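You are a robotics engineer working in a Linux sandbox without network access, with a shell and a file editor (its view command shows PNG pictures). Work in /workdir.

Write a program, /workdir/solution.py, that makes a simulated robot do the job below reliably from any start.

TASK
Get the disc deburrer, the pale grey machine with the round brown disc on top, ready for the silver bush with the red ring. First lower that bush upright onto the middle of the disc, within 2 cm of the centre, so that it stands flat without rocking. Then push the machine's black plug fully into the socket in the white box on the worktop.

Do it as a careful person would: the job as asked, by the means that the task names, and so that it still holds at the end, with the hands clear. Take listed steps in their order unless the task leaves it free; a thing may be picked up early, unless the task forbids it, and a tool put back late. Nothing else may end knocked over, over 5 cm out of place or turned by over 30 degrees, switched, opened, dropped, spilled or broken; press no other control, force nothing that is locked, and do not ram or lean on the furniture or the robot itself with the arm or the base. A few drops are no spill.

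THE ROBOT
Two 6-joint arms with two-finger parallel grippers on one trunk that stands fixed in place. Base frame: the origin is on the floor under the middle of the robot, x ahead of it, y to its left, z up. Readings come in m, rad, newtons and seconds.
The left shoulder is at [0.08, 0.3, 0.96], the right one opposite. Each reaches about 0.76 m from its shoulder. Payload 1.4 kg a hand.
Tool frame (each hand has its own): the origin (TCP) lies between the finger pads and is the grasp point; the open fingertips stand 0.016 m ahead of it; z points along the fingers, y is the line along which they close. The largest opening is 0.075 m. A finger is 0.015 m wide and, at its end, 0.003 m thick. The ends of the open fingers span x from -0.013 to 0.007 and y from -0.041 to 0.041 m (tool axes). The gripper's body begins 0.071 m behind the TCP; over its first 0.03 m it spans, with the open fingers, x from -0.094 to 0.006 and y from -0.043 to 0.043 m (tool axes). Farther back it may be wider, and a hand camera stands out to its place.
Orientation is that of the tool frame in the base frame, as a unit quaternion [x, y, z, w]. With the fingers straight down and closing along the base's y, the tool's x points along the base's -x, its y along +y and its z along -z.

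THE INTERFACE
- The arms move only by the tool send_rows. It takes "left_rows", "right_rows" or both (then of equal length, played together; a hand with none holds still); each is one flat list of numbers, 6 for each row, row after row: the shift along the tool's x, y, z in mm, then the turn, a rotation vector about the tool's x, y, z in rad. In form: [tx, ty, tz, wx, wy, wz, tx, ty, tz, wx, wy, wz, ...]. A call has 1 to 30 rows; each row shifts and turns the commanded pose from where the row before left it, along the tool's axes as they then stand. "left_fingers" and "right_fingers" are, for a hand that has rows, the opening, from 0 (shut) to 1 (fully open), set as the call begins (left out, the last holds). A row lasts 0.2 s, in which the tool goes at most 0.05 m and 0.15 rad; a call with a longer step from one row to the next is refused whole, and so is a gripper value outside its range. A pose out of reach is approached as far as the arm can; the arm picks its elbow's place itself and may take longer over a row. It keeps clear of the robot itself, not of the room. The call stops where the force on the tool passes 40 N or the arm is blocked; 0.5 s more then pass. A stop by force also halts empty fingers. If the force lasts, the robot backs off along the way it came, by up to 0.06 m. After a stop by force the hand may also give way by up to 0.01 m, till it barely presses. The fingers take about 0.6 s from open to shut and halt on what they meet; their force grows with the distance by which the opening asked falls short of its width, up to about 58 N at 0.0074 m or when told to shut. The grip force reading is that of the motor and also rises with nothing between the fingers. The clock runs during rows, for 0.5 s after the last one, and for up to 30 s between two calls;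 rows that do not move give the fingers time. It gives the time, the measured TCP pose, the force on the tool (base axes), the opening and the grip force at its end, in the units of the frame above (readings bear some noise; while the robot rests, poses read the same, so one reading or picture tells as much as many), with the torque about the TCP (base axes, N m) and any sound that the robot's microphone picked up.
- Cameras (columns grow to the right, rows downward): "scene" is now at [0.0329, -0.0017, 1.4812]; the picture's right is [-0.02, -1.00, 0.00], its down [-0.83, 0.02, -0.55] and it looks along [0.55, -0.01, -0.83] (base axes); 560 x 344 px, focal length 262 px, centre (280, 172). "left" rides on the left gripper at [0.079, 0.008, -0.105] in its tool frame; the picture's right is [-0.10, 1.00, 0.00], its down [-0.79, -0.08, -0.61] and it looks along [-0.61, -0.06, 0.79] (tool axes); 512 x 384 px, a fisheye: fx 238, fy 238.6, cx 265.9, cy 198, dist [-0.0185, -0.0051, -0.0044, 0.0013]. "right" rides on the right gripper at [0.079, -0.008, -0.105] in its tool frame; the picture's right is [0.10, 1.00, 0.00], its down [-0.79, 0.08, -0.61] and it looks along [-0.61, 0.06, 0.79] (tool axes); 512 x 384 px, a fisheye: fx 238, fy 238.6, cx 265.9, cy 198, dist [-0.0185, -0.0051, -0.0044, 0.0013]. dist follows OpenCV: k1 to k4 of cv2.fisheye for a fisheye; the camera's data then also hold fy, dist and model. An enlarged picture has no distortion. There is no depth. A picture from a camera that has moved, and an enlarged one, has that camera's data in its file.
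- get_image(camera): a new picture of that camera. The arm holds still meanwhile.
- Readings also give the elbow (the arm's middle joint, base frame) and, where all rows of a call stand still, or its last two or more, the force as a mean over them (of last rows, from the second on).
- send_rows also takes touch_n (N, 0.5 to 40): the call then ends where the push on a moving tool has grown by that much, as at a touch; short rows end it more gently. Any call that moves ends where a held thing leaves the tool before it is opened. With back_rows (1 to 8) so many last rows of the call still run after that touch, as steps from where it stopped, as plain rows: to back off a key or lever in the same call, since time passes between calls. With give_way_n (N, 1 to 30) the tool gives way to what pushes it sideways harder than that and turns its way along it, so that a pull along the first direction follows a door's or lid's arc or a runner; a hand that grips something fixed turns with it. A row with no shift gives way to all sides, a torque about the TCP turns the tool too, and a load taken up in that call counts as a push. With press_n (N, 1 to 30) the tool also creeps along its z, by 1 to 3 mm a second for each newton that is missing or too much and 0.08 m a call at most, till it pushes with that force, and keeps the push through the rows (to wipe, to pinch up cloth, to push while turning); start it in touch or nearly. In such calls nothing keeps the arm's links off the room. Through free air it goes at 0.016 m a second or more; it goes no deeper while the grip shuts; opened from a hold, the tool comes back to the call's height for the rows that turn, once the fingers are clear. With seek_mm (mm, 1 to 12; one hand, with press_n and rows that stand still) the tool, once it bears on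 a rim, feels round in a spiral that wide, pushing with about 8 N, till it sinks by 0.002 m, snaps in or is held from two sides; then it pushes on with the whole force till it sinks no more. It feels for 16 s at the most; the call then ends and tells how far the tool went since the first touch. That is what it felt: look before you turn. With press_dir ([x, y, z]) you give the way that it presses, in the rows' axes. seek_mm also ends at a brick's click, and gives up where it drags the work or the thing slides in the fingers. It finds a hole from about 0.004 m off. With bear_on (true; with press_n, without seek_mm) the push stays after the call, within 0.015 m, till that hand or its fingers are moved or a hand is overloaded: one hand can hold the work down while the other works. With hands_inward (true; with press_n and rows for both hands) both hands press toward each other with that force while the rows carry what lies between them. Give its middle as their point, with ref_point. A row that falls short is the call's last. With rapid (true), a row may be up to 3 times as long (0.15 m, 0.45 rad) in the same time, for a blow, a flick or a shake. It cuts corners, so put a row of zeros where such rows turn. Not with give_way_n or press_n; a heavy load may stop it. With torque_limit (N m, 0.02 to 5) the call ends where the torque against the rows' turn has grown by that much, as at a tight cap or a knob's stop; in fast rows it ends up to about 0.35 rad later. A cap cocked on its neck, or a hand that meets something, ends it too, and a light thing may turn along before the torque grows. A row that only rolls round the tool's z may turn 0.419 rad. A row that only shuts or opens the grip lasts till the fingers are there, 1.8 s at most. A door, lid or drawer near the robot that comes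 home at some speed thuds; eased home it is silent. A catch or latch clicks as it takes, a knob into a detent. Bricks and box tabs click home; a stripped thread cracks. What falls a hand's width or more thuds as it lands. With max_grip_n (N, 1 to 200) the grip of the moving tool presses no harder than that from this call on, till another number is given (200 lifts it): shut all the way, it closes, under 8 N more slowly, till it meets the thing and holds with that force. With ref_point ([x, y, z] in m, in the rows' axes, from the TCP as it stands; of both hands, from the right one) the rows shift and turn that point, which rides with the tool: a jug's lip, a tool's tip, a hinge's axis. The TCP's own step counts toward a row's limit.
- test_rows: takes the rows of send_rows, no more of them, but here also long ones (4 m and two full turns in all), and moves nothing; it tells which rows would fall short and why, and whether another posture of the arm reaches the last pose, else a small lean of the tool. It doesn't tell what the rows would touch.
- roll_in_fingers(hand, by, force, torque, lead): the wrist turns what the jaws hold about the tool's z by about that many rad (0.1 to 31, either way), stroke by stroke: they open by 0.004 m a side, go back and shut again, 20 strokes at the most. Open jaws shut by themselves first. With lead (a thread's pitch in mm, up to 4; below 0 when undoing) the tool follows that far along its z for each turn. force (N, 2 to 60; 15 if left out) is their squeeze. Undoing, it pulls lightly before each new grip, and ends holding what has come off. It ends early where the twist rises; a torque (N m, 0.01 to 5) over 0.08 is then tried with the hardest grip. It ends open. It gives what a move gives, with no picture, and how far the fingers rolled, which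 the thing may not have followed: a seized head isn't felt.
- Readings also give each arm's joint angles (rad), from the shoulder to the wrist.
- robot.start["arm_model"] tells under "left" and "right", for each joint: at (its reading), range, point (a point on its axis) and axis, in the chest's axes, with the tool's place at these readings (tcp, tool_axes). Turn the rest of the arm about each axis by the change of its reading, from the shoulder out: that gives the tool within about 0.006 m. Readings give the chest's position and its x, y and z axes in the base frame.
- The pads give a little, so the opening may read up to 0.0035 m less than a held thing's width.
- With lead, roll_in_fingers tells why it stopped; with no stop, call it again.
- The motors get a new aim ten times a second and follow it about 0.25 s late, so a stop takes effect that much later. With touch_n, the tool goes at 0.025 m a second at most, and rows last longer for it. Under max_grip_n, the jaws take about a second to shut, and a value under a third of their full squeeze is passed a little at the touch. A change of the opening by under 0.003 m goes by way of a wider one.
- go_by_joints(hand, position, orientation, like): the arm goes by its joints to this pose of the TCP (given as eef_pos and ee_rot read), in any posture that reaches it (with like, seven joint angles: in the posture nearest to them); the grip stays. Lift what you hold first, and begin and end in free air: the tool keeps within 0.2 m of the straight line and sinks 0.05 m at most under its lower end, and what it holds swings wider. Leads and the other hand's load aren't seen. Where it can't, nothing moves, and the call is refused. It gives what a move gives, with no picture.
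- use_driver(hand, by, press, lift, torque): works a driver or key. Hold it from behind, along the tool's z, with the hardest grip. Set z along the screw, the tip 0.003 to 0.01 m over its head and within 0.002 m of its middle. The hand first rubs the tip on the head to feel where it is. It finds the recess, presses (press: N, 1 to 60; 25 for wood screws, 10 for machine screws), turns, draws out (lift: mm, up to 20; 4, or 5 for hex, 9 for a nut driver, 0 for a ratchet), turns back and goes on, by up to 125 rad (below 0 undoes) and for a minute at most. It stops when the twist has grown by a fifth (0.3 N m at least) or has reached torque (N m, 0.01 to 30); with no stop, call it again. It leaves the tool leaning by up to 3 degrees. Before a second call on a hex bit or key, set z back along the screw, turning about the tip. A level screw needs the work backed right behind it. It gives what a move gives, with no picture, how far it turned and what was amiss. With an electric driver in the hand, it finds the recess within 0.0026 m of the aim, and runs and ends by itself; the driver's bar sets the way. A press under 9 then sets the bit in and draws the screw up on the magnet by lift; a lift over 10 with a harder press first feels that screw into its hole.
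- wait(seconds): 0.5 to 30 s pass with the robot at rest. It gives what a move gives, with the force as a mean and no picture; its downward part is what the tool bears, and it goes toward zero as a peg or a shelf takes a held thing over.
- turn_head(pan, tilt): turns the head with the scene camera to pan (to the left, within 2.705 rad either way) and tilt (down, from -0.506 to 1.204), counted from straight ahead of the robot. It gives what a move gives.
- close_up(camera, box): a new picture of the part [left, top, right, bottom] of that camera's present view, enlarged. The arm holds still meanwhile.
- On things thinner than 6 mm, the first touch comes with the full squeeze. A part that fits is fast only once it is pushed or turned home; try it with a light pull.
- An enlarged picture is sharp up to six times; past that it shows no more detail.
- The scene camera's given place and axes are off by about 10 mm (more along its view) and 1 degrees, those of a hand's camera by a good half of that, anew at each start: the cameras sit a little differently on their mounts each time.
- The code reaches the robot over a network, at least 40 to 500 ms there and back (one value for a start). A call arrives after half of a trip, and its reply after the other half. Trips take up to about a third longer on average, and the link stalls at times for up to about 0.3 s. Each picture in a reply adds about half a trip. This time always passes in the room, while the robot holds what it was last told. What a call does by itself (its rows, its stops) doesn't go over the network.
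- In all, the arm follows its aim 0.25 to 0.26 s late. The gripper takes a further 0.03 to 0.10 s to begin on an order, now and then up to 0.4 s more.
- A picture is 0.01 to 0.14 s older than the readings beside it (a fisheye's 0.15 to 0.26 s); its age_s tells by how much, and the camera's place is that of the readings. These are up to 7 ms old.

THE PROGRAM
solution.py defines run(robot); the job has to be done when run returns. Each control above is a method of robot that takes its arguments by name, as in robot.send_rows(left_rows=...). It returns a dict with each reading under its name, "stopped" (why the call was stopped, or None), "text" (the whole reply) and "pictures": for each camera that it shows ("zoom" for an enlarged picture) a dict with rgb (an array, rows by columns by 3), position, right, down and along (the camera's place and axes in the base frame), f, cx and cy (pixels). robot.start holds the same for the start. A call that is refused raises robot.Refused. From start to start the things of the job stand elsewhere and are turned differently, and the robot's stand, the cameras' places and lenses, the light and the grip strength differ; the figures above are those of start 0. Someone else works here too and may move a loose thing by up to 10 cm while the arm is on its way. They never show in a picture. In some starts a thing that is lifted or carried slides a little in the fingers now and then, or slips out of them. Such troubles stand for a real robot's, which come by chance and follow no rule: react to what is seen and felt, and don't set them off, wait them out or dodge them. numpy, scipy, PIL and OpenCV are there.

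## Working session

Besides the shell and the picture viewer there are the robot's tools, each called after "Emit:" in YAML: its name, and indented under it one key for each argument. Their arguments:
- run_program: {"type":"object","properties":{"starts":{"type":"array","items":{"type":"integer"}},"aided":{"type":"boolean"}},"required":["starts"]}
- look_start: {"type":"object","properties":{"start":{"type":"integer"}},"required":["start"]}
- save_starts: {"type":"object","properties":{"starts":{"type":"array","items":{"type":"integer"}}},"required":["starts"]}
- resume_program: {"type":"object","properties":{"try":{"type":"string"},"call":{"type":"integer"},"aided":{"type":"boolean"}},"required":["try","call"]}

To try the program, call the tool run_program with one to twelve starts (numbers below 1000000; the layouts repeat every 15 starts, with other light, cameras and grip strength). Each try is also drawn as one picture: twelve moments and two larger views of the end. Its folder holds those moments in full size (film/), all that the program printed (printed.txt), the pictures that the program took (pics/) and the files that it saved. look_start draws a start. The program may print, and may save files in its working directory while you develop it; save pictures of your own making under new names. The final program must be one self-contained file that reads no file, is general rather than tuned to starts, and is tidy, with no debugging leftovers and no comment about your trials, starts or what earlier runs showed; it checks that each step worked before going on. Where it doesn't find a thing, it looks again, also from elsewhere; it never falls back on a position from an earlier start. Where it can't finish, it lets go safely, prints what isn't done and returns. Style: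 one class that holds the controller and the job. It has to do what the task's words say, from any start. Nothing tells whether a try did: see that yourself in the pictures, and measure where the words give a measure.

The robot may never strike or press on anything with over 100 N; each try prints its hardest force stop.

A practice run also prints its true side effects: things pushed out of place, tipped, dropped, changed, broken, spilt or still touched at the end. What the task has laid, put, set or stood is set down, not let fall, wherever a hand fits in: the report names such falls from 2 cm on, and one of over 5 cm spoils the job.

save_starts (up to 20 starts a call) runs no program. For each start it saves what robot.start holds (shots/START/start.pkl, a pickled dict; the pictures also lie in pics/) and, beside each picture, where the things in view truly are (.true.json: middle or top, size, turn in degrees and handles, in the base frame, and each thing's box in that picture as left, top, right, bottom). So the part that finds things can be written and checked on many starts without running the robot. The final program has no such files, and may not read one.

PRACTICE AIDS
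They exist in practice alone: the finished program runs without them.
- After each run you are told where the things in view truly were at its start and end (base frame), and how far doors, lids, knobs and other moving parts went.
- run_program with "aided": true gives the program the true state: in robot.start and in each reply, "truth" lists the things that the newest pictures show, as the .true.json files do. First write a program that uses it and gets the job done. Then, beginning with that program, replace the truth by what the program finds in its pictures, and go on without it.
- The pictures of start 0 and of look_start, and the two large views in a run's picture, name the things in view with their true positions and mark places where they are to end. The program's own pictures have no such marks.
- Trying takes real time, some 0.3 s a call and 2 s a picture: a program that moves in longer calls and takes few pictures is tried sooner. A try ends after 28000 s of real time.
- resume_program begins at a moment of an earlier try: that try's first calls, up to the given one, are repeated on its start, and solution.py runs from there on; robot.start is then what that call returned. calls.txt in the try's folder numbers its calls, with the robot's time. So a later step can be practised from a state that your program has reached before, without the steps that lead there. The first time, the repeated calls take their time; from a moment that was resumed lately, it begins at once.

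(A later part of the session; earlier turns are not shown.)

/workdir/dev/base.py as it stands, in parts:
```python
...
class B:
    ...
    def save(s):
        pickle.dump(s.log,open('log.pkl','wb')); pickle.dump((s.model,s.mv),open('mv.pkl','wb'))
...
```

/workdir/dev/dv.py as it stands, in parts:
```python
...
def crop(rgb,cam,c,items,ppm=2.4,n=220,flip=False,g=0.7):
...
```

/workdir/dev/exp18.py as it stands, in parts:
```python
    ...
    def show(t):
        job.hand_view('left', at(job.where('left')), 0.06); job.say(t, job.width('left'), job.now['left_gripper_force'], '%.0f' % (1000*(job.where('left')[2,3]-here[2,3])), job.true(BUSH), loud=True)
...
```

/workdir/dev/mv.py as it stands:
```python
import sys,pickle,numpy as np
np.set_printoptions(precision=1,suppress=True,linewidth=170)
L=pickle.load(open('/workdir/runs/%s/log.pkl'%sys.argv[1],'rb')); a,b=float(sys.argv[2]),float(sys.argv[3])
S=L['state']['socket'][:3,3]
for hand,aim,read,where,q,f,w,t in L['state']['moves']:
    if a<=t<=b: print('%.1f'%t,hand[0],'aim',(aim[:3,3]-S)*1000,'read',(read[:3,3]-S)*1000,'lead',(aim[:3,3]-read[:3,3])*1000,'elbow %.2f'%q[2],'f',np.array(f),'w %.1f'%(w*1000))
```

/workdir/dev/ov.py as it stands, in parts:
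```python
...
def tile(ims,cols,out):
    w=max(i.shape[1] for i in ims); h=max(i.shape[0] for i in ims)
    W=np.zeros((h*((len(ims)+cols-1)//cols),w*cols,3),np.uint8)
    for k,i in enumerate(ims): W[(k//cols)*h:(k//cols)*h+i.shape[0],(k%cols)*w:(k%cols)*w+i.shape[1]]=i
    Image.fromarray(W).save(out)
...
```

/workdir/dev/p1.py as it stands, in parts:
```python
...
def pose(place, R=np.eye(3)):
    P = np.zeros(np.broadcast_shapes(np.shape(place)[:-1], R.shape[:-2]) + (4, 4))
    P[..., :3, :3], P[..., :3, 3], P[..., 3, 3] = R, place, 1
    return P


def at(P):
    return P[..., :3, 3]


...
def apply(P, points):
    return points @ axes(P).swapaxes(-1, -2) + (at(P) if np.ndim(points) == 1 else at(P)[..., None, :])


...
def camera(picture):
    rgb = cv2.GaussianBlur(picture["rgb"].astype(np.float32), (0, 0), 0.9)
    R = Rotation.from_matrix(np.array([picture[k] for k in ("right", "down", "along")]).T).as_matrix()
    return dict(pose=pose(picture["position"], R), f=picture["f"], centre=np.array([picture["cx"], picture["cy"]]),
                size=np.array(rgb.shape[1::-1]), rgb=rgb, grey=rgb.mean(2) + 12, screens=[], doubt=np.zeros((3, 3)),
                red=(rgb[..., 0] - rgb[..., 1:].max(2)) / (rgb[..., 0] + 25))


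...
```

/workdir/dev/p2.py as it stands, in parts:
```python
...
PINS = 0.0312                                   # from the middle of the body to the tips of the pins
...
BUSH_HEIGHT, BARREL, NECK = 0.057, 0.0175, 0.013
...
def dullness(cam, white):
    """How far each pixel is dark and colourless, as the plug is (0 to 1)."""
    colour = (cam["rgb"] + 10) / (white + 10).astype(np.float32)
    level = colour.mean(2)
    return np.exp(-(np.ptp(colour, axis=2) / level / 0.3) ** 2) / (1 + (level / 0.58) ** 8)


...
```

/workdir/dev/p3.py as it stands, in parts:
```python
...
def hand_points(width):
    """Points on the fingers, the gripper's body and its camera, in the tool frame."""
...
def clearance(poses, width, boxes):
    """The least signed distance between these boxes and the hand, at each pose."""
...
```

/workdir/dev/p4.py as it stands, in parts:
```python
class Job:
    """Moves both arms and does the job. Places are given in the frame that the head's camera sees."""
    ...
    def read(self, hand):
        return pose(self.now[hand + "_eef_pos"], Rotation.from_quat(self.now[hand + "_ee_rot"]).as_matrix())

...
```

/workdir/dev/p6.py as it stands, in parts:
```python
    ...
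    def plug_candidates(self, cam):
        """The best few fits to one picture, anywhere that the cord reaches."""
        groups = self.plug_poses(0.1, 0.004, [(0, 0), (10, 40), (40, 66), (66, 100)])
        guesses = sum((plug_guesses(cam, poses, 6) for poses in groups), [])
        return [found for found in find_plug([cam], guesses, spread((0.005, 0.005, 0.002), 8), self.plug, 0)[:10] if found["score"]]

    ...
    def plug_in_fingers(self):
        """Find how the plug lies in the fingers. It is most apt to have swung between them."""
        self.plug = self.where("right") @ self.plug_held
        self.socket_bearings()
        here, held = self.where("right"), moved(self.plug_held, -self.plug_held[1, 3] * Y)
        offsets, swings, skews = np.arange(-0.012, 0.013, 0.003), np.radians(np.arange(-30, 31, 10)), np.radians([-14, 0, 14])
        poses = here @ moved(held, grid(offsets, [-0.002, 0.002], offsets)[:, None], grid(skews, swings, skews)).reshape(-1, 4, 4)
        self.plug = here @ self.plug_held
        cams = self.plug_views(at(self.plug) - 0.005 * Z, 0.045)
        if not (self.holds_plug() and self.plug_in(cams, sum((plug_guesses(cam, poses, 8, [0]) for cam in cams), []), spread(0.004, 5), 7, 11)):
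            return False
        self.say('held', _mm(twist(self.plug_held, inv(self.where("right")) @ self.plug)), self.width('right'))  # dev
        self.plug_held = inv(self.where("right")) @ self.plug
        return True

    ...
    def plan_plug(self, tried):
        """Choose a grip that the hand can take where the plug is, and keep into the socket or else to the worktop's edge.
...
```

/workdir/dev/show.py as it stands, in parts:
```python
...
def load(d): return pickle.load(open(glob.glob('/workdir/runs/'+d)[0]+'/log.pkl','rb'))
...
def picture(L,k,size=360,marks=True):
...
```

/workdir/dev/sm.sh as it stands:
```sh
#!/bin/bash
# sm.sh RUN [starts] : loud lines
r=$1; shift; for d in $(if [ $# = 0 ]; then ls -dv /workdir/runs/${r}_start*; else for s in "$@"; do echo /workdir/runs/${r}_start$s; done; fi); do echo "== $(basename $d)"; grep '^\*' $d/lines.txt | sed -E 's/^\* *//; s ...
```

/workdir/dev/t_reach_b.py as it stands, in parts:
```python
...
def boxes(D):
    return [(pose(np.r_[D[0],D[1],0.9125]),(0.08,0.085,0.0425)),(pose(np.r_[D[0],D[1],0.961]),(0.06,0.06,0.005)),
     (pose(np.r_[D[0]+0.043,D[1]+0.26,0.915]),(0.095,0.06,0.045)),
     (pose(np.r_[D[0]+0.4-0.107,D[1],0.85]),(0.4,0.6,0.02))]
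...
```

```bash
cd /workdir/dev; cat > t_mem.py <<'E'
import sys,pickle,resource,time,tracemalloc
exec(''.join(open('p%d.py'%k).read() for k in range(1,7)))
L=pickle.load(open('/workdir/runs/074_start34/log.pkl','rb'))
job=Job.__new__(Job); job.__dict__.update(L['state']); job.now=L['state']['last']; job.say=lambda *a,**k:None; job.tell=job.say
e=[e for e in L['log'] if e['tag']=='head' and e['fn']=='find_plug'][0]
cam=camera(dict(rgb=L['pics'][e['pic']],position=at(e['cam']['pose']),right=e['cam']['pose'][:3,0],down=e['cam']['pose'][:3,1],along=e['cam']['pose'][:3,2],f=e['cam']['f'],cx=e['cam']['centre'][0],cy=e['cam']['centre'][1]))
cam['screens']=e['cam']['screens']; cam['dull']=dullness(cam,e['white']['scene']); job.plug=pose(at(job.socket)+[0.06,-0.01,0])
tracemalloc.start(); t=time.time(); fits=job.plug_candidates(cam); print('cand',time.time()-t,tracemalloc.get_traced_memory()[1]/1e6)
job.plug=fits[0]['pose']; tracemalloc.reset_peak(); t=time.time(); job.plan_plug([]); print('plan',time.time()-t,tracemalloc.get_traced_memory()[1]/1e6)
print(resource.getrusage(resource.RUSAGE_SELF).ru_maxrss/1e3)
E
OMP_NUM_THREADS=1 python3 t_mem.py; ls -la --time-style=full-iso ../runs/074_start*/printed.txt ../runs/074_start42/pics/08*.png ../runs/074_start*/pics/000_scene.png | awk '{print $7,$9}'; dmesg 2>/dev/null | tail -5
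```

```text
cand 38.53726673126221 472.906068
00:00:00.000000000 ../runs/074_start31/pics/000_scene.png
09:04:56.817971555 ../runs/074_start31/printed.txt
00:00:00.000000000 ../runs/074_start32/pics/000_scene.png
09:05:30.168192727 ../runs/074_start32/printed.txt
00:00:00.000000000 ../runs/074_start33/pics/000_scene.png
09:04:56.592570353 ../runs/074_start33/printed.txt
00:00:00.000000000 ../runs/074_start34/pics/000_scene.png
09:05:31.425417608 ../runs/074_start34/printed.txt
00:00:00.000000000 ../runs/074_start36/pics/000_scene.png
09:05:31.277179252 ../runs/074_start36/printed.txt
00:00:00.000000000 ../runs/074_start37/pics/000_scene.png
09:06:02.634199380 ../runs/074_start37/printed.txt
00:00:00.000000000 ../runs/074_start39/pics/000_scene.png
09:06:02.714516597 ../runs/074_start39/printed.txt
00:00:00.000000000 ../runs/074_start40/pics/000_scene.png
09:19:18.680227673 ../runs/074_start40/printed.txt
00:00:00.000000000 ../runs/074_start42/pics/000_scene.png
00:00:00.000000000 ../runs/074_start42/pics/080_zoom.png
00:00:00.000000000 ../runs/074_start42/pics/081_zoom.png
09:05:32.201464383 ../runs/074_start42/printed.txt
00:00:00.000000000 ../runs/074_start43/pics/000_scene.png
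09:04:56.365968731 ../runs/074_start43/printed.txtTraceback (most recent call last):
  File "/workdir/dev/t_mem.py", line 9, in <module>
    job.plug=fits[0]['pose']; tracemalloc.reset_peak(); t=time.time(); job.plan_plug([]); print('plan',time.time()-t,tracemalloc.get_traced_memory()[1]/1e6)
                                                                       ~~~~~~~~~~~~~^^^^
  File "<string>", line 1315, in plan_plug
NameError: name '_mm' is not defined
```

```bash
cd /workdir/dev; python3 - <<'E'
import pickle,numpy as np
L=pickle.load(open('/workdir/runs/074_start39/log.pkl','rb'))
last=None
for e in L['log']:
    b=[t for t in (e['truth'] or []) if t['name'].startswith('red-r')]
    s=(b[0]['centre'],b[0].get('tilt')) if b else None
    if s!=last: print('%.0f'%e['t'],e['tag'],s)
    last=s
E
python3 mv.py 074_start39 140 230 | cut -c1-120; grep -n "thud\|hear" ../runs/074_start39/lines.txt | head
```

```text
1  ([0.541, 0.029, 0.899], 0)
48 held ([0.546, 0.028, 1.027], 3)
61 held ([0.595, -0.102, 1.038], 2)
95 first ([0.592, -0.099, 0.995], 0)
202 hover ([0.608, -0.094, 0.999], 29)
224 low ([0.63, -0.086, 0.984], 90)
237 at ([0.629, -0.084, 0.983], 90)
243 lifted ([0.625, -0.077, 0.983], 90)
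168.7 r aim [ -30.2 -138.4  112.4] read [ -29.6 -138.7  112.6] lead [-0.6  0.4 -0.2] elbow 0.83 f [ 3.  -2.1  2. ] w 67.
177.5 r aim [54.7  6.7 59.5] read [55.2  5.5 63.9] lead [-0.5  1.2 -4.5] elbow 0.71 f [-6.5 -1.7 -2.2] w 67.0
195.8 r aim [55.5  5.8 64. ] read [56.4  5.8 63. ] lead [-0.9  0.1  1. ] elbow 0.70 f [-6. -2. -2.] w 61.9
200.5 r aim [49.8 25.  51.3] read [50.5 24.1 56.6] lead [-0.7  1.  -5.3] elbow 0.78 f [-6.7 -2.1 -2.2] w 61.9
218.6 r aim [49.8 25.  51.3] read [51.5 24.4 56.7] lead [-1.7  0.7 -5.4] elbow 0.78 f [2.3 0.6 0.9] w 58.9
220.3 r aim [61.9 29.  29.7] read [61.3 30.3 35.8] lead [ 0.6 -1.2 -6.1] elbow 0.80 f [-0.1  0.2  0.8] w 58.9
221.7 r aim [64.5 27.4 23.8] read [63.6 28.8 32.4] lead [ 1.  -1.4 -8.6] elbow 0.80 f [-1.2  0.6  1.2] w 58.9
222.8 r aim [65.  27.3 20.5] read [64.4 28.4 28.7] lead [ 0.6 -1.  -8.2] elbow 0.80 f [-0.5  0.3 -0.3] w 58.9
74:*152 356.4 SEND right False stopped in row 4 (right hand): the arm was blocked (hand on something outside); the c ['heard: snap']
```

View /workdir/runs/074_start39/film.png

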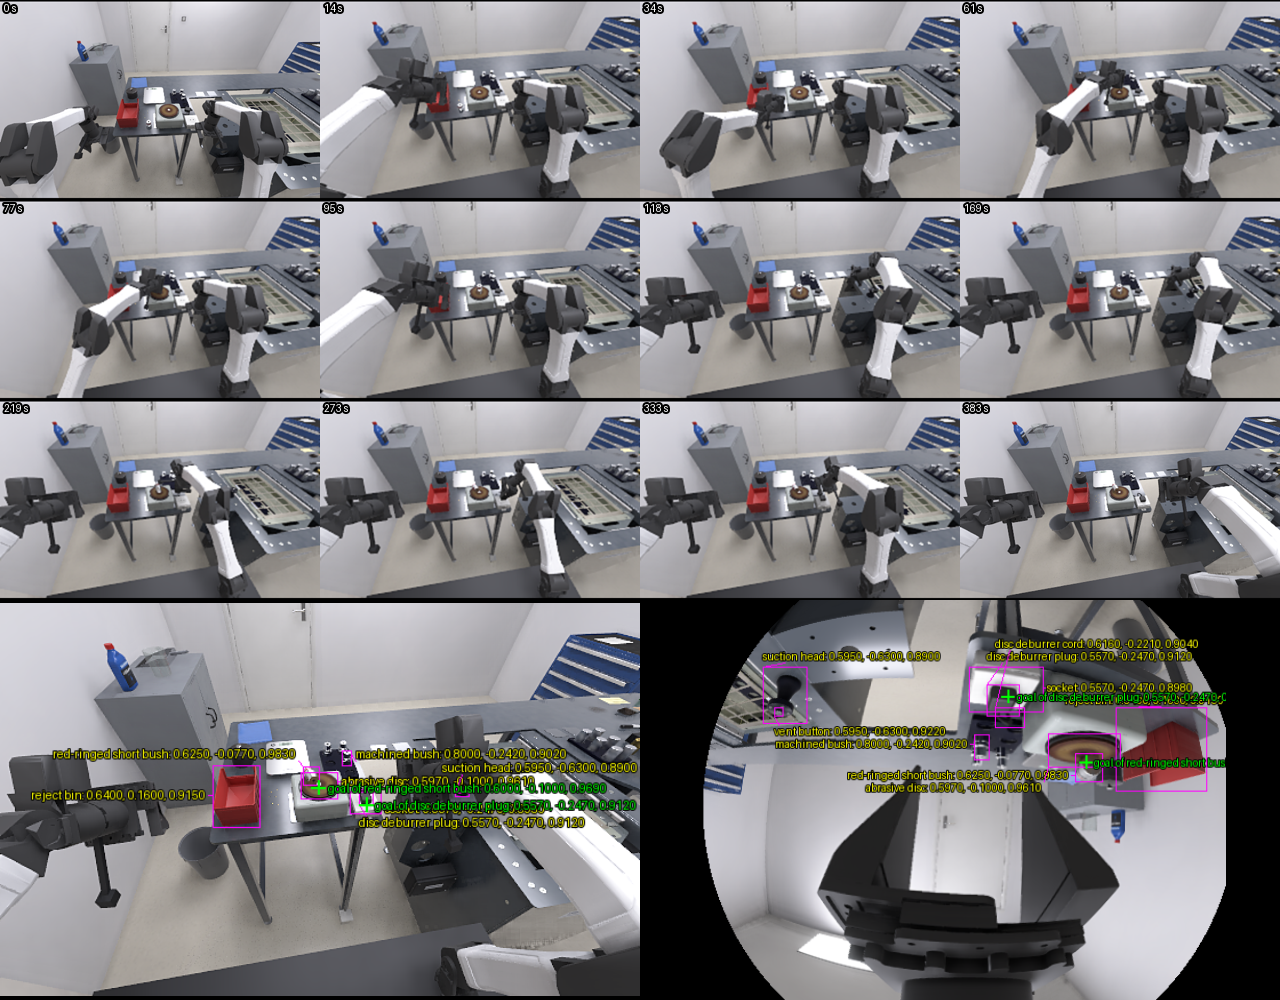

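```bash
cd /workdir/dev; cat > ld.py <<'E'
import sys,pickle,time,os
exec(''.join(open('/workdir/dev/p%d.py'%k).read() for k in range(1,7)))
np.set_printoptions(precision=1,suppress=True,linewidth=170)
def _mm(t): return np.round(t * [1000, 1000, 1000, 57.3, 57.3, 57.3][:len(t)], 1)
def job_of(d,call=None):
    L=pickle.load(open('/workdir/runs/%s/log.pkl'%d,'rb'))
    job=Job.__new__(Job); job.__dict__.update(L['state']); job.now=dict(L['state']['last'])
    if call is not None: job.__dict__.update(L['state']['shots'][call])
    job.say=lambda *a,**k:print(*a); job.tell=lambda *a,**k:None; job.true=lambda *a:''
    return job,L
def cam_of(L,e):
    P=e['cam']['pose']
    cam=camera(dict(rgb=L['pics'][e['pic']],position=at(P),right=P[:3,0],down=P[:3,1],along=P[:3,2],f=e['cam']['f'],cx=e['cam']['centre'][0],cy=e['cam']['centre'][1]))
    cam['screens']=e['cam']['screens']; cam['doubt']=e['cam'].get('doubt',cam['doubt'])
    w=e.get('white',{}).get('scene' if P[2,3]>1.3 else 'right')
    if w is not None: cam['dull']=dullness(cam,w)
    return cam
E
python3 - <<'E'
exec(open('/workdir/dev/ld.py').read())
job,L=job_of('074_start39')
for hand,aim,read,where,q,f,w,t in job.moves:
    if 165<t<240 and hand=='right':
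        pts=apply(where,hand_points(w)); P,half=job.boxes['bush']
        top=apply(P,BUSH_HEIGHT/2*Z)
        print('%.1f'%t,'gap %.1f'%(1000*clearance(where,w,[job.boxes['bush']])),'bush top in tool',apply(inv(where),top)*1000, 'cam',at(job.mount['right']+0)*1000+job.lens_shift['right']*1000)
E
```

```text
168.7 gap 247.2 bush top in tool [-183.3  120.8  198.1] cam [  74.4   -9.  -104.4]
177.5 gap 69.4 bush top in tool [ 78.  113.2 -85.6] cam [  74.4   -9.  -104.4]
195.8 gap 69.9 bush top in tool [ 81.1 115.2 -90.3] cam [  74.4   -9.  -104.4]
200.5 gap 0.1 bush top in tool [  92.   -32.3 -118.8] cam [  74.4   -9.  -104.4]
218.6 gap 2.9 bush top in tool [  91.1  -34.5 -120.5] cam [  74.4   -9.  -104.4]
220.3 gap 1.4 bush top in tool [  83.   -34.2 -135.6] cam [  74.4   -9.  -104.4]
221.7 gap 3.3 bush top in tool [  83.   -35.6 -139.7] cam [  74.4   -9.  -104.4]
222.8 gap 4.4 bush top in tool [  83.4  -35.6 -142.5] cam [  74.4   -9.  -104.4]
231.4 gap 9.3 bush top in tool [  84.2  -35.6 -154.3] cam [  74.4   -9.  -104.4]
233.0 gap 15.4 bush top in tool [  85.6  -35.9 -165.2] cam [  74.4   -9.  -104.4]
234.1 gap 16.4 bush top in tool [  86.1  -36.5 -167.4] cam [  74.4   -9.  -104.4]
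235.3 gap 16.0 bush top in tool [  84.5  -33.8 -170.7] cam [  74.4   -9.  -104.4]
238.8 gap 16.2 bush top in tool [  84.2  -34.  -171.1] cam [  74.4   -9.  -104.4]
```

```bash
cd /workdir/dev; W=125 bash sm.sh 074 31 32 33 34 36 37 | grep -v "in hand\|bush width\|low T\|open T\|DONE\|tip \[\|pressed\|heard: snap" | sed 's/np.float64//g; s/np.int64//g'
```

```text
== 074_start31
13 bush from head [-87.9 149 -97.5] T [-86 149 29] yaw 23 tilt 0
13 plan bush 0.35 [(0.025), (0), (60)]
27 left False the held thing left the tool; the commanded pose is no []
27 failed 0 T [-90 154 29] yaw 28 tilt 0
33 bush from head [-92.1 154.6 -97.2] T [-90 154 29] yaw 28 tilt 0
33 plan bush 0.35 [(0.025), (0), (60)]
66 down [-4.5 2.1 -1.4 0.7 1.3 0.2] T [-5 1 125] yaw 18 tilt 1
72 bush from head [-3.6 1.2 -0.3] T [-5 1 125] yaw 18 tilt 0
85 plan e -98 kind (90, 0) lean 40 yaw -0 roll 5 az -7 open 60 slant 0.1 cost 5.71 [-22.7 0 13.6]
92 plan e -98 kind (90, 0) lean 45 yaw -0 roll 5 az -7 open 60 slant 0.1 cost 5.90 [-24.4 0 10.3]
104 at [1 -0.4 1.2] T [73 -13 -18] yaw -9 tilt 0
107 width 39.3 for 39.4 T [72 -9 -17] yaw -7 tilt 3
112 seating 2.89 resting 50.99
136 aimed [-0 1.3 7.3] T [-4 1 28] yaw 90 tilt 11
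145 pushed 10 [0.7 -0.9 -4.3] sunk 4.1 T [-3 -1 17] yaw 90 tilt 10
153 pushed 16 [0.8 -1 -5.3] sunk 5 T [-3 -1 16] yaw 90 tilt 10
161 sunk 5.2 T [-1 -1 17] yaw 89 tilt 5
178 sunk 19.8 T [0 0 3] yaw 90 tilt 0
== 074_start32
13 bush from head [-35.9 121.9 -98.1] T [-39 120 29] yaw -127 tilt 0
13 plan bush 0.56 [(0.025), (-50), (55)]
27 failed 0 T [-50 119 29] yaw -132 tilt 0
28 left False the force on the tool passed its limit at 40 N (the rea []
33 bush from head [-37.8 136.6 -98.2] T [-41 135 29] yaw -126 tilt 0
33 plan bush 0.34 [(0.025), (-20), (55)]
64 down [-3.6 1 -1.8 0.3 1 -0 ] T [-4 0 125] yaw -125 tilt 0
70 bush from head [-2.6 0 -0.1] T [-4 0 125] yaw -125 tilt 0
83 plan e -53 kind (90, 0) lean 35 yaw 0 roll -0 az 37 open 58 slant 0.3 cost 1.70 [-23.4 0 7.1]
89 plan e -53 kind (90, 0) lean 40 yaw -0 roll 0 az 37 open 58 slant 0.4 cost 1.53 [-22.9 0 6.8]
101 at [-0.3 -0.7 -1.4] T [109 7 -18] yaw 35 tilt 1
104 width 39.4 for 39.4 T [109 8 -18] yaw 36 tilt 3
109 seating 0.05 resting 73.52
132 aimed [-1.1 0 -0.6] T [-2 0 21] yaw 90 tilt 2
141 pushed 10 [0.2 -0.3 -12.8] sunk 12.7 T [0 0 9] yaw 90 tilt 2
148 sunk 13.9 T [0 0 9] yaw 90 tilt 2
165 sunk 18.8 T [0 0 3] yaw 90 tilt 0
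== 074_start33
13 bush from head [-79 159.8 -98.6] T [-82 157 29] yaw -164 tilt 0
13 plan bush 0.32 [(0.025), (0), (50)]
45 down [-3.1 -0.3 -0.6 0.6 1.3 -0.2] T [-3 -1 125] yaw -165 tilt 1
51 bush from head [-1.8 -0.7 -0.5] T [-3 0 125] yaw -165 tilt 0
64 plan e -66 kind (90, 0) lean 50 yaw -6 roll -5 az 17 open 64 slant 0.2 cost 2.76 [-22.2 0 4.4]
71 plan e -66 kind (90, 0) lean 50 yaw -6 roll -5 az 18 open 64 slant 0.2 cost 2.91 [-22.5 0 7.2]
85 at [-0.6 0.1 -1.1] T [94 12 -18] yaw 25 tilt 0
88 width 40.3 for 39.4 T [95 12 -18] yaw 23 tilt 4
93 seating 0.11 resting 70.32
115 aimed [0.2 -0.1 7.1] T [-4 -12 28] yaw 90 tilt 15
124 pushed 10 [-1.3 -6.9 2.2] sunk -0 T [-2 -12 23] yaw 90 tilt 15
138 aimed [2 6.4 6.8] T [-6 6 22] yaw 90 tilt 5
147 pushed 10 [1 3.6 0.3] sunk -0.5 T [0 3 22] yaw 89 tilt 4
161 aimed [0.4 3.3 12.4] T [-5 2 29] yaw 89 tilt 5
170 pushed 10 [0.5 -0.6 -6.9] sunk 6.7 T [-1 0 15] yaw 89 tilt 4
178 sunk 8.9 T [-1 0 15] yaw 90 tilt 4
197 sunk 19.8 T [0 0 3] yaw 90 tilt 0
== 074_start34
13 bush from head [-78.2 149.1 -98.7] T [-82 147 29] yaw 65 tilt 0
13 plan bush 0.33 [(0.025), (0), (50)]
44 down [-3.9 2.5 0.2 0.6 1.3 -0.3] T [-4 1 125] yaw 65 tilt 2
50 bush from head [-2.1 1.4 -0.6] T [-3 1 125] yaw 65 tilt 0
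63 plan e -1 kind (0, 0) lean 35 yaw 6 roll -5 az 5 open 57 slant 0.1 cost 1.22 [-0 3.4 7.1]
69 plan e -1 kind (0, 0) lean 40 yaw 6 roll -5 az 4 open 57 slant 0.1 cost 1.10 [-0 9.6 9.2]
82 at [-1.1 0.3 0.9] T [89 9 -18] yaw 89 tilt 3
85 width 35.9 for 35.4 T [88 9 -17] yaw 93 tilt 3
90 seating 0.03 resting 2.39
110 aimed [0.5 0.5 6.3] T [1 1 29] yaw 90 tilt 1
118 pushed 10 [-0.3 -0.7 -11.5] sunk 11.6 T [0 0 10] yaw 90 tilt 1
125 sunk 12 T [-1 0 10] yaw 90 tilt 2
142 sunk 18.5 T [0 0 3] yaw 90 tilt 1
== 074_start36
13 bush from head [-20.7 138.5 -97 ] T [-20 139 29] yaw 96 tilt 0
13 plan bush 0.47 [(0.025), (-10), (55)]
29 left False the held thing left the tool; the commanded pose is no []
29 failed 0 T [-14 145 29] yaw 84 tilt 0
35 bush from head [-14.5 144.4 -96.9] T [-14 145 29] yaw 84 tilt 0
35 plan bush 0.47 [(0.025), (0), (55)]
72 down [-3.9 2 -0.4 0.5 1.1 0 ] T [-3 1 125] yaw 84 tilt 2
78 bush from head [-0.8 1.5 -0.3] T [-2 1 125] yaw 84 tilt 0
91 plan e 65 kind (0, 0) lean 40 yaw -6 roll 5 az 58 open 60 slant 0.1 cost 1.02 [0 -4.6 8 ]
98 plan e 63 kind (0, 0) lean 45 yaw 0 roll 0 az 63 open 54 slant 0 cost 0.97 [-0 8.9 8.8]
113 at [-0.5 0.3 -3.2] T [95 7 -18] yaw 154 tilt 5
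116 width 35.6 for 35.4 T [94 7 -12] yaw 154 tilt 5
121 seating 0.04 resting 1.29
122 right False the held thing left the tool; the commanded pose is no []
140 sunk -0 T [96 6 -16] yaw 153 tilt 20
140 plan e 63 kind (0, 0) lean 65 yaw -12 roll 5 az 51 open 64 slant 0.2 cost 2.65 [0 -7.6 5.3]
147 plan e 63 kind (0, 0) lean 65 yaw -12 roll 5 az 51 open 64 slant 0.2 cost 2.58 [0 -7.6 5.3]
158 at [-0.3 -0.2 0.9] T [96 6 -16] yaw 153 tilt 20
161 width 35.6 for 35.4 T [95 6 -15] yaw 142 tilt 17
166 seating 0.04 resting 25.81
188 aimed [0.2 -0.7 3.1] T [0 -1 25] yaw 89 tilt 4
196 pushed 10 [1 -0.3 -7.4] sunk 7.5 T [1 0 15] yaw 90 tilt 3
203 sunk 7.7 T [1 0 15] yaw 90 tilt 2
221 sunk 19.7 T [0 0 3] yaw 90 tilt 0
== 074_start37
13 bush from head [-38.4 137.4 -96.9] T [-41 136 29] yaw 160 tilt 0
13 plan bush 0.34 [(0.025), (-20), (55)]
48 down [-1.6 0.5 -0.2 0.6 0.9 -0.1] T [-1 -1 126] yaw 160 tilt 3
54 bush from head [2.6 -2.1 -0.1] T [1 -2 125] yaw 160 tilt 0
67 plan e -77 kind (53, 0) lean 35 yaw 0 roll -0 az -24 open 72 slant 0.1 cost 2.15 [-3.4 2.6 13.5]
74 plan e -77 kind (53, 0) lean 40 yaw 0 roll -0 az -25 open 72 slant 0.1 cost 1.94 [-3.9 3 14.8]
88 at [0 -0.3 -0.4] T [72 -16 -18] yaw 12 tilt 4
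91 width 52.2 for 52.8 T [72 -15 -16] yaw 11 tilt 3
96 seating 0.01 resting 19.88
121 aimed [1.2 0.5 4.9] T [2 2 26] yaw 91 tilt 2
129 pushed 10 [2.7 -1.8 0.9] sunk -1.8 T [4 1 22] yaw 90 tilt 2
139 aimed [-2.6 -0.7 3.3] T [-2 1 24] yaw 90 tilt 2
147 pushed 10 [-1.3 -2.8 -8.1] sunk 9.3 T [-1 0 13] yaw 90 tilt 2
154 sunk 8.8 T [-1 0 13] yaw 90 tilt 4
172 sunk 20 T [0 0 3] yaw 90 tilt 1
```

```bash
cd /workdir/dev; sed -n 1,22p ../runs/074_start32/lines.txt | cut -c1-200; python3 mv.py 074_start32 14 60 | cut -c1-130;  sed -n 22,32p ../runs/074_start32/calls.txt | cut -c1-200; python3 - <<'E'
import pickle,numpy as np
L=pickle.load(open('/workdir/runs/074_start32/log.pkl','rb'))
last=None
for e in L['log']:
    b=[t for t in (e['truth'] or []) if t['name'].startswith('reject')]
    s=(b[0]['centre'],b[0].get('yaw'),b[0].get('size')) if b else None
    if s!=last and s: print('%.0f'%e['t'],e['tag'],s); last=s
print(L['state']['boxes']['bin'])
E
```

```text
  12  20.4 bearings left True 0.82 1.00 [ 3.5 14.3  5.3  0.3  2.7 -0.5]
* 13  20.4 bush from head [-35.9 121.9 -98.1] TRUE [-39. 120.  29.] yaw -127.0 tilt 0
* 13  20.4 plan bush 0.56 [np.float64(0.025), np.int64(-50), np.int64(55)]
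  16  36.1 settle left True 1 [ 0.1 -0.2  0.3 -0.2  0.3 -0.2] lead [-2.1 -1.  -6.5  0.3  0.4 -0.2]
  18  37.8 bush 0.69 1.00
  18  37.8 bush shift [-1.3  3.9  4.3] tilt 1.3 TRUE [-39. 120.  29.] yaw -127.0 tilt 0
  23  47.5 settle left False 4 [ 2.8 -3.3 15.2 -0.6 -1.  -0.2] lead [-14.3  17.9 -66.1   7.5   6.9   3.5]
  25  49.2 bush 0.70 1.00
  25  49.2 bush shift [-0.3  2.3 -4.2] tilt 0.7 TRUE [-39. 120.  29.] yaw -127.0 tilt 0
  25  49.2 settle left False 0 [ 3.1 -5.7 32.3 -0.6 -1.  -0.2] lead [-14.3  18.  -66.1   7.5   6.9   3.5]
  26  53.2 settle left False 1 [ 4.1 -6.  40.8 -2.9 -2.3 -1.7] lead [-18.2  23.9 -95.9  10.4   9.2   5.1]
* 27  55.5 bush width 0.0 TRUE [-50. 119.  29.] yaw -132.0 tilt 0
* 27  55.5 failed 0.0 TRUE [-50. 119.  29.] yaw -132.0 tilt 0
* 28  57.4 SEND left False stopped in row 2 (left hand): the force on the tool passed its limit at 40 N (the rea []
  32  65.9 bearings left True 0.83 1.00 [ 0.7 -1.2 -0.5 -0.1  0.1 -0.6]
* 33  65.9 bush from head [-37.8 136.6 -98.2] TRUE [-41. 135.  29.] yaw -126.0 tilt 0
* 33  65.9 plan bush 0.34 [np.float64(0.025), np.int64(-20), np.int64(55)]
  36  79.5 settle left True 1 [ 0.1 -0.3  0.   0.2  0.   0.3] lead [ 0.7 -0.2 -3.3 -0.7  0.1 -0.2]
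  38  81.2 bush 0.70 1.00
  38  81.2 bush shift [-1.3  5.8  2.1] tilt 0.9 TRUE [-41. 135.  29.] yaw -126.0 tilt 0
  39  84.0 settle left True 0 [-0.4 -1.3  1.6  0.5  0.1  0.4] lead [ 0.8  1.6 -2.  -0.2 -0.1 -0.4]
  41  85.7 bush 0.72 1.00
18.2 l aim [-139.9  367.2  179.1] read [-140.5  369.6  179.1] lead [ 0.5 -2.3  0. ] elbow 1.64 f [-2.8  0.4 -3.1] w 75.0
31.9 l aim [ -1.7 255.7 116.8] read [ -4.5 259.1 116.9] lead [ 2.7 -3.4 -0.1] elbow 1.43 f [-5.3  1.4 -2.2] w 52.0
34.7 l aim [ -1.3 255.6  33.5] read [  0.6 256.9  41.8] lead [-1.9 -1.3 -8.3] elbow 1.67 f [0.6 0.3 1.4] w 52.0
36.1 l aim [ -3.7 254.2  27.8] read [ -1.6 255.2  34.3] lead [-2.1 -1.  -6.5] elbow 1.68 f [-0.5  0.1  1.7] w 52.0
40.6 l aim [ -2.5 259.6  12.8] read [  0.  255.9  31.4] lead [ -2.5   3.7 -18.6] elbow 1.71 f [0.5 1.2 5.6] w 52.1
42.4 l aim [ -5.7 263.2  -0.7] read [ -0.2 255.8  30.8] lead [ -5.5   7.4 -31.5] elbow 1.72 f [-0.1  2.8  7.9] w 52.1
44.2 l aim [ -8.7 266.9 -13.6] read [ -0.3 256.   29.7] lead [ -8.4  10.9 -43.3] elbow 1.72 f [-5.4  3.9  8.3] w 52.2
45.8 l aim [-11.6 270.4 -25.8] read [ -0.2 255.9  29.1] lead [-11.4  14.5 -54.9] elbow 1.72 f [-4.4  5.2 12.6] w 52.3
47.5 l aim [-14.6 273.9 -37.4] read [ -0.3 256.1  28.7] lead [-14.3  17.9 -66.1] elbow 1.71 f [-7.5  4.9 13.4] w 52.3
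53.2 l aim [-17.7 279.6 -70.7] read [  0.5 255.8  25.2] lead [-18.2  23.9 -95.9] elbow 1.75 f [-14.2   9.1  22.8] w 52.6
55.5 l aim [-17.7 279.6 -70.7] read [-17.4 242.2  19.7] lead [ -0.3  37.5 -90.4] elbow 1.76 f [-18.8   7.9  23.1] w 0.0
57.4 l aim [  2.9 266.4 -20.6] read [  2.9 266.4 -20.6] lead [0. 0. 0.] elbow 1.77 f [ 0.7 -0.2 -0.6] w 51.8
22 45.8 s send_rows
23 47.5 s send_rows
24 49.2 s wait
25 49.7 s close_up
26 53.2 s send_rows
27 55.5 s send_rows
28 57.4 s send_rows
29 61.0 s send_rows
30 64.1 s send_rows
31 65.9 s wait
32 66.4 s close_up
2  ([0.64, 0.26, 0.915], 90.0, [0.12, 0.19, 0.09])
66 first ([0.644, 0.277, 0.915], 82.0, [0.12, 0.19, 0.09])
(array([[ 9.99992468e-01,  3.88119017e-03, -2.51474404e-13,
         6.52625442e-01],
       [-3.88119017e-03,  9.99992468e-01, -9.08004113e-13,
         2.72252944e-01],
       [ 2.47961124e-13,  9.08972865e-13,  1.00000000e+00,
         9.19008111e-01],
       [ 0.00000000e+00,  0.00000000e+00,  0.00000000e+00,
         1.00000000e+00]]), array([0.09542921, 0.05927973, 0.045     ]))
```

```bash
cd /workdir/dev; python3 - <<'E'
exec(open('/workdir/dev/ld.py').read())
job,L=job_of('074_start32')
off=at(job.socket)-[0.557,-0.147,0.909]; print('frame off',off*1000, 'bin est - true',(at(job.boxes['bin'][0])-off-[0.64,0.26,0.915])*1000)
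for hand,aim,read,where,q,f,w,t in job.moves:
    if 35<t<56 and hand=='left':
        c=np.array([[0.545,0.2,0.96],[0.56,0.2,0.96],[0.545,0.22,0.96]])+off
        print('%.1f'%t,'gap',[round(1000*clearance(where,w,[job.boxes[b]])) for b in ('bin','table','case')],'corner in tool',(apply(inv(where),c)*1000).ravel())
E
ls /workdir/runs/074_start32/film
```

```text
frame off [2.1 5.7 4. ] bin est - true [10.5  6.5  0. ]
36.1 gap [18, 59, 7] corner in tool [ 28.2  37.5 -63.2  22.6  49.1 -55.3  36.9  50.4 -75.8]
40.6 gap [13, 50, 8] corner in tool [ 23.9  34.9 -66.8  18.8  46.5 -58.9  32.3  47.5 -79.9]
42.4 gap [13, 49, 8] corner in tool [ 23.1  35.3 -67.1  18.   46.9 -59.1  31.5  47.9 -80.2]
44.2 gap [12, 48, 8] corner in tool [ 22.1  35.2 -67.5  17.   46.8 -59.6  30.5  47.8 -80.6]
45.8 gap [12, 48, 8] corner in tool [ 22.   35.6 -67.6  16.9  47.1 -59.6  30.5  48.3 -80.6]
47.5 gap [12, 50, 8] corner in tool [ 22.6  36.  -67.   17.4  47.6 -59.   31.3  48.8 -79.7]
53.2 gap [8, 40, 8] corner in tool [ 17.2  33.6 -71.5  12.4  45.4 -63.6  25.3  46.  -84.9]
55.5 gap [20, 36, 10] corner in tool [ 12.   50.2 -77.8   6.7  62.4 -70.9  19.9  61.7 -92.1]
00_0s.png
01_15s.png
02_41s.png
03_61s.png
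04_81s.png
05_105s.png
06_129s.png
07_173s.png
08_247s.png
09_294s.png
10_364s.png
11_422s.png
```

```bash
cd /workdir/dev; python3 - <<'E'
from PIL import Image
import glob
a=Image.open('/workdir/runs/074_start32/film/02_41s.png'); print(a.size)
b=Image.open('/workdir/runs/074_start39/film/11_383s.png')
W,H=a.size
A=a.crop((int(W*.25),int(H*.25),int(W*.65),int(H*.7))); A=A.resize((A.width*3,A.height*3),Image.LANCZOS)
B=b.crop((0,int(H*.3),int(W*.25),int(H*.8))); B=B.resize((B.width*3,B.height*3),Image.LANCZOS)
im=Image.new('RGB',(A.width+B.width,max(A.height,B.height))); im.paste(A,(0,0)); im.paste(B,(A.width,0)); im.save('t.png'); print(im.size)
E
```

```text
(640, 400)
(1248, 600)
```

View /workdir/dev/t.png

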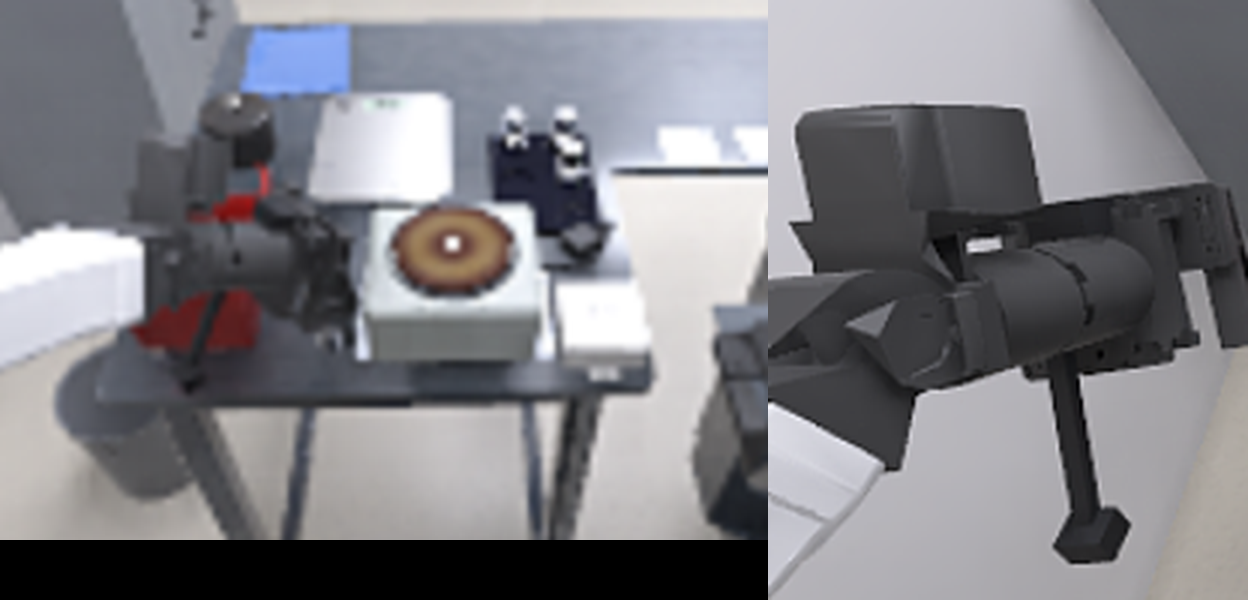

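```bash
cd /workdir/dev; awk '$2>=62 && $2<=72 || $1>=62 && $1<=72' ../runs/074_start40/lines.txt | cut -c1-170; cat show.py | head -40; python3 - <<'E'
exec(open('/workdir/dev/show.py').read().split("if __name__")[0])
L=load('074_start40')
ks=sorted({e['pic'] for e in L['log'] if e['fn']=='find_bush' and 130<e['t']<185})
print(ks,[ (e['tag'],round(e['t'])) for e in L['log'] if e['fn']=='find_bush' and 130<e['t']<185])
tile([picture(L,k,420) for k in ks[:3]],3,'/workdir/dev/t.png')
E
```

```text
  44  68.0 settle left False 4 [  1.9   7.6 -28.1   4.    1.3   2.3] lead [-1.5  0.8 -7.   0.9  0.3 -0.3]
  46  69.1 bush 0.71 0.88
  46  69.1 bush shift [ 1.2 -5.9 -1.1] tilt 7.0 TRUE [ -9. 113.  31.] yaw 157.0 tilt 9
* 62  92.9 bush from head [ 24.1 130.3 -81.2] TRUE [ 41. 153.  17.] yaw 141.0 tilt 91
* 62  92.9 plan righting 6.83 [np.float64(29.68276771455249), np.int64(-20), np.int64(55), np.int64(15)]
  69 118.4 settle left False 4 [-1.1  4.  -6.5  1.1  1.   0.4] lead [  5.2 -20.6  14.6  -4.5  -4.4  -0.7]
  71 119.8 bush 0.35 1.00
* 71 119.8 failed 0.0405 TRUE [ 41. 153.  17.] yaw 141.0 tilt 91
# show.py run_dir [fn substr] [first:last] : tiles the logged fits
exec(open('/workdir/dev/dv.py').read())
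import glob
SH=dict(find_socket='socket_outline',find_machine='machine_outline',find_bush='bush_outline',find_plug='plug_outline',find_held_plug='held_outline')
def load(d): return pickle.load(open(glob.glob('/workdir/runs/'+d)[0]+'/log.pkl','rb'))
def camof(L,e):
    c=e['cam']; R=axes(c['pose'])
    cam=camera(dict(rgb=L['pics'][e['pic']],right=R[:,0],down=R[:,1],along=R[:,2],position=at(c['pose']),f=c['f'],cx=c['centre'][0],cy=c['centre'][1])); cam['screens']=[cuboid(*b) if isinstance(b,tuple) else b for b in c['screens']]; return cam
def picture(L,k,size=360,marks=True):
    rgb=L['pics'][k]; im=gam(rgb,0.7).copy(); txt=''
    for e in L['log']:
        if e['pic']!=k: continue
        o=e['out']; o=o[0][0] if isinstance(o,tuple) else o
        txt=txt or '%d t%.0f %s'%(k,e['t'],e['tag'])
        if o and o['pose'] is not None:
            txt+=' %s%.2f'%(e['fn'][5],o['score'])
            _,uv,_,_,_,w,_=seen_as(camof(L,e),globals()[SH[e['fn']]],o['pose'])
            for q in uv[w>0]*marks: cv2.circle(im,tuple(int(round(x*16)) for x in q),16,(0,255,0) if e['fn'] in('find_socket','find_machine') else (255,0,255),-1,cv2.LINE_AA,4)
    if rgb.shape[0]!=344: im=im[::-1,::-1]
    im=cv2.resize(im,None,fx=size/im.shape[1],fy=size/im.shape[1],interpolation=cv2.INTER_AREA).copy()
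    cv2.putText(im,txt,(3,14),0,0.45,(0,0,0),3); cv2.putText(im,txt,(3,14),0,0.45,(255,255,0),1)
    return im
if __name__=='__main__':
    ims=[]; size=int(sys.argv[1])
    for spec in sys.argv[2:]:
        d,_,sel=spec.partition('@'); L=load(d); ks=list(range(len(L['pics'])))
        if sel: ks=eval('ks[%s]'%sel) if ':' in sel else [ks[int(i)] for i in sel.split(',')]
        ims+=[picture(L,k,size) for k in ks]
    tile(ims,max(1,min(len(ims),1300//size)),'/workdir/dev/t.png')
[15, 16, 18] [('first', 135), ('first', 135), ('rise 0.05', 160), ('first', 175), ('first', 175)]
```

View /workdir/dev/t.png

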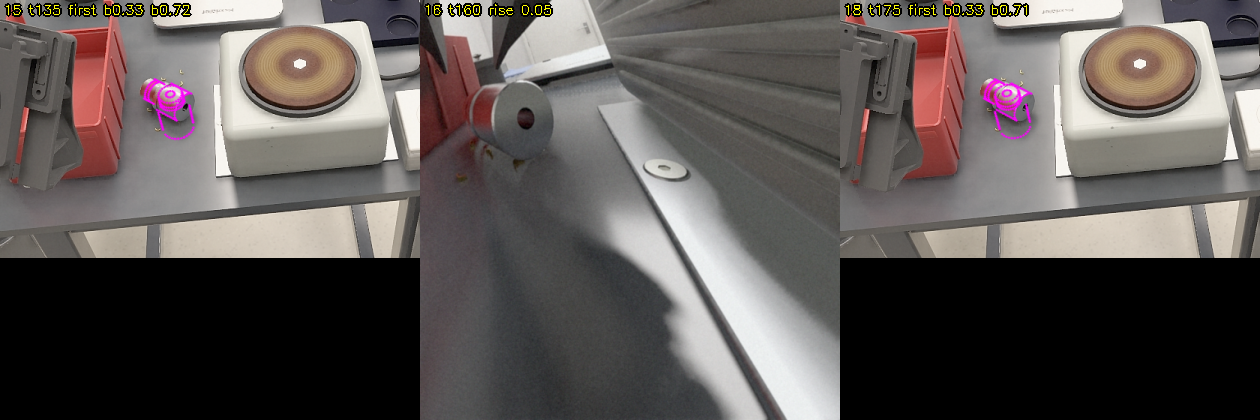

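```bash
cd /workdir/dev; grep -n "aimed\|pushed [0-9]" ../runs/074_start43/lines.txt | sed -n 15,23p | cut -c1-60; python3 - <<'E'
exec(open('/workdir/dev/ld.py').read())
job,L=job_of('074_start43')
T=[float(l.split()[1]) for l in open('/workdir/runs/074_start43/lines.txt').read().replace('*',' ').split('\n') if ' aimed' in l]
S=at(job.socket)
held=L['state']['shots'][400]['plug_held']; pin=apply(held,-PINS*Z)
for a,b in ((T[2]-8,T[2]+14),(T[9]-6,T[9]+26)):
  print()
  for hand,aim,read,where,q,f,w,t in job.moves:
    if a<t<b: print('%.1f'%t,'aim',(apply(aim,pin)-S)*1000,'read',(apply(read,pin)-S)*1000,'where',(apply(where,pin)-S)*1000,'q',np.round(q*100).astype(int),'f',np.array(f))
E
```

```text
130:*283 620.2 pushed 10 [-8.7  0.6  0.1] sunk 0.0 TRUE [-12
136:*297 644.4 aimed [6.6 1.3 2.7] TRUE [ 2.  0. 23.] yaw 88
138: 306 661.8 plug pushed 0.78 0.73 w55 [-14.4  -1.8  20.9]
140:*306 661.8 pushed 10 [-11.1  -2.3   0.3] sunk 0.0 TRUE [
146:*320 684.8 aimed [6.7 3.4 1.4] TRUE [ 2.  3. 23.] yaw 88
148: 329 704.9 plug pushed 0.78 0.76 w64 [-4.1 -1.9 21.3] ya
150:*329 704.9 pushed 10 [ 0.3 -2.5  0.9] sunk -1.2 TRUE [-4
156:*344 728.0 aimed [8.  5.  4.3] TRUE [ 3.  5. 27.] yaw 88
158: 353 749.5 plug pushed 0.80 0.75 w65 [-0.   2.2 20.1] ya

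512.1 aim [ -9.7   4.8 -15. ] read [16.3  0.5 -4.4] where [ 2.7 -3.7 -3.4] q [  -3  101   52  133   72 -153] f [ 5.9  0.4 -0.3]
513.5 aim [ -6.4   3.7 -11.8] read [24.8 -1.1  6.2] where [11.4 -5.4  6.5] q [  -3  100   51  130   72 -154] f [-14.2   3.8  -7.8]
514.6 aim [-11.7   4.2 -16.7] read [18.9 -0.6 -4.3] where [ 5.1 -4.9 -3.4] q [  -3  102   52  132   72 -154] f [ 7.9 -0.5  0.3]
515.8 aim [-10.9   4.1 -13.4] read [24.1 -0.7  1.9] where [10.5 -5.   2.3] q [  -3  101   51  131   72 -155] f [-0.7  1.3 -3.5]
517.1 aim [-15.4   4.2 -15.3] read [19.8 -1.2 -3.8] where [ 6.1 -5.4 -3. ] q [  -3  101   52  132   72 -154] f [ 4.6  0.2 -1.6]
519.1 aim [-15.4   4.2 -20.3] read [ 4.8 -0.1 -6.3] where [-8.8 -4.3 -4.4] q [  -3   99   57  135   72 -154] f [ 7.  -0.6  2.5]
521.9 aim [-40.  -12.6 -75.1] read [ -6.1  -1.1 -13.3] where [-19.5  -5.3 -10.4] q [  -3   96   63  135   72 -153] f [-6.   0.6  6.7]

829.2 aim [ 5.9  5.2 -7.3] read [ 6.6  6.6 -2.9] where [-2.1  4.9  0.5] q [  -8  103   56  135   53 -157] f [ 8.5 -1.8  0.8]
830.6 aim [11.7  4.  -4.7] read [8.6 6.1 3.1] where [-0.   4.5  6.3] q [  -8  102   56  135   53 -158] f [ 9.  -1.8  0.1]
831.8 aim [15.5  3.3 -7.2] read [ 6.   5.9 -2.5] where [-2.5  4.2  1. ] q [  -8  102   58  135   53 -158] f [ 9.2 -2.2  0.9]
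833.0 aim [21.7  2.8 -5.1] read [ 9.3  6.2 -2.1] where [1.4 4.5 1.3] q [  -8  101   60  131   53 -158] f [-2.6  0.5 -2.3]
834.2 aim [24.3  2.  -3.3] read [14.3  5.2  7.2] where [ 6.1  3.6 10.1] q [  -8  100   58  131   54 -158] f [-2.1  0.5 -0.3]
836.4 aim [24.3  2.  -8.3] read [13.2  5.  -0.2] where [5.  3.3 2.9] q [  -8  101   59  131   54 -158] f [ 4.4 -1.5  2.4]
839.4 aim [  2.5 -16.  -69.9] read [  8.7   0.9 -12.4] where [ 0.9 -0.8 -8.7] q [  -8  101   64  129   55 -159] f [ 4.8 -2.1  9.3]
851.0 aim [  2.5 -16.  -69.9] read [  8.5   0.3 -13.6] where [ 0.8 -1.4 -9.8] q [  -8  100   65  129   56 -159] f [ 2.  -0.4  7.9]
852.5 aim [  9.4  -2.6 -18.3] read [ 7.6  2.1 -9.1] where [-0.4  0.4 -5.4] q [  -8  100   63  130   56 -160] f [-2.8  0.7 -3. ]
```

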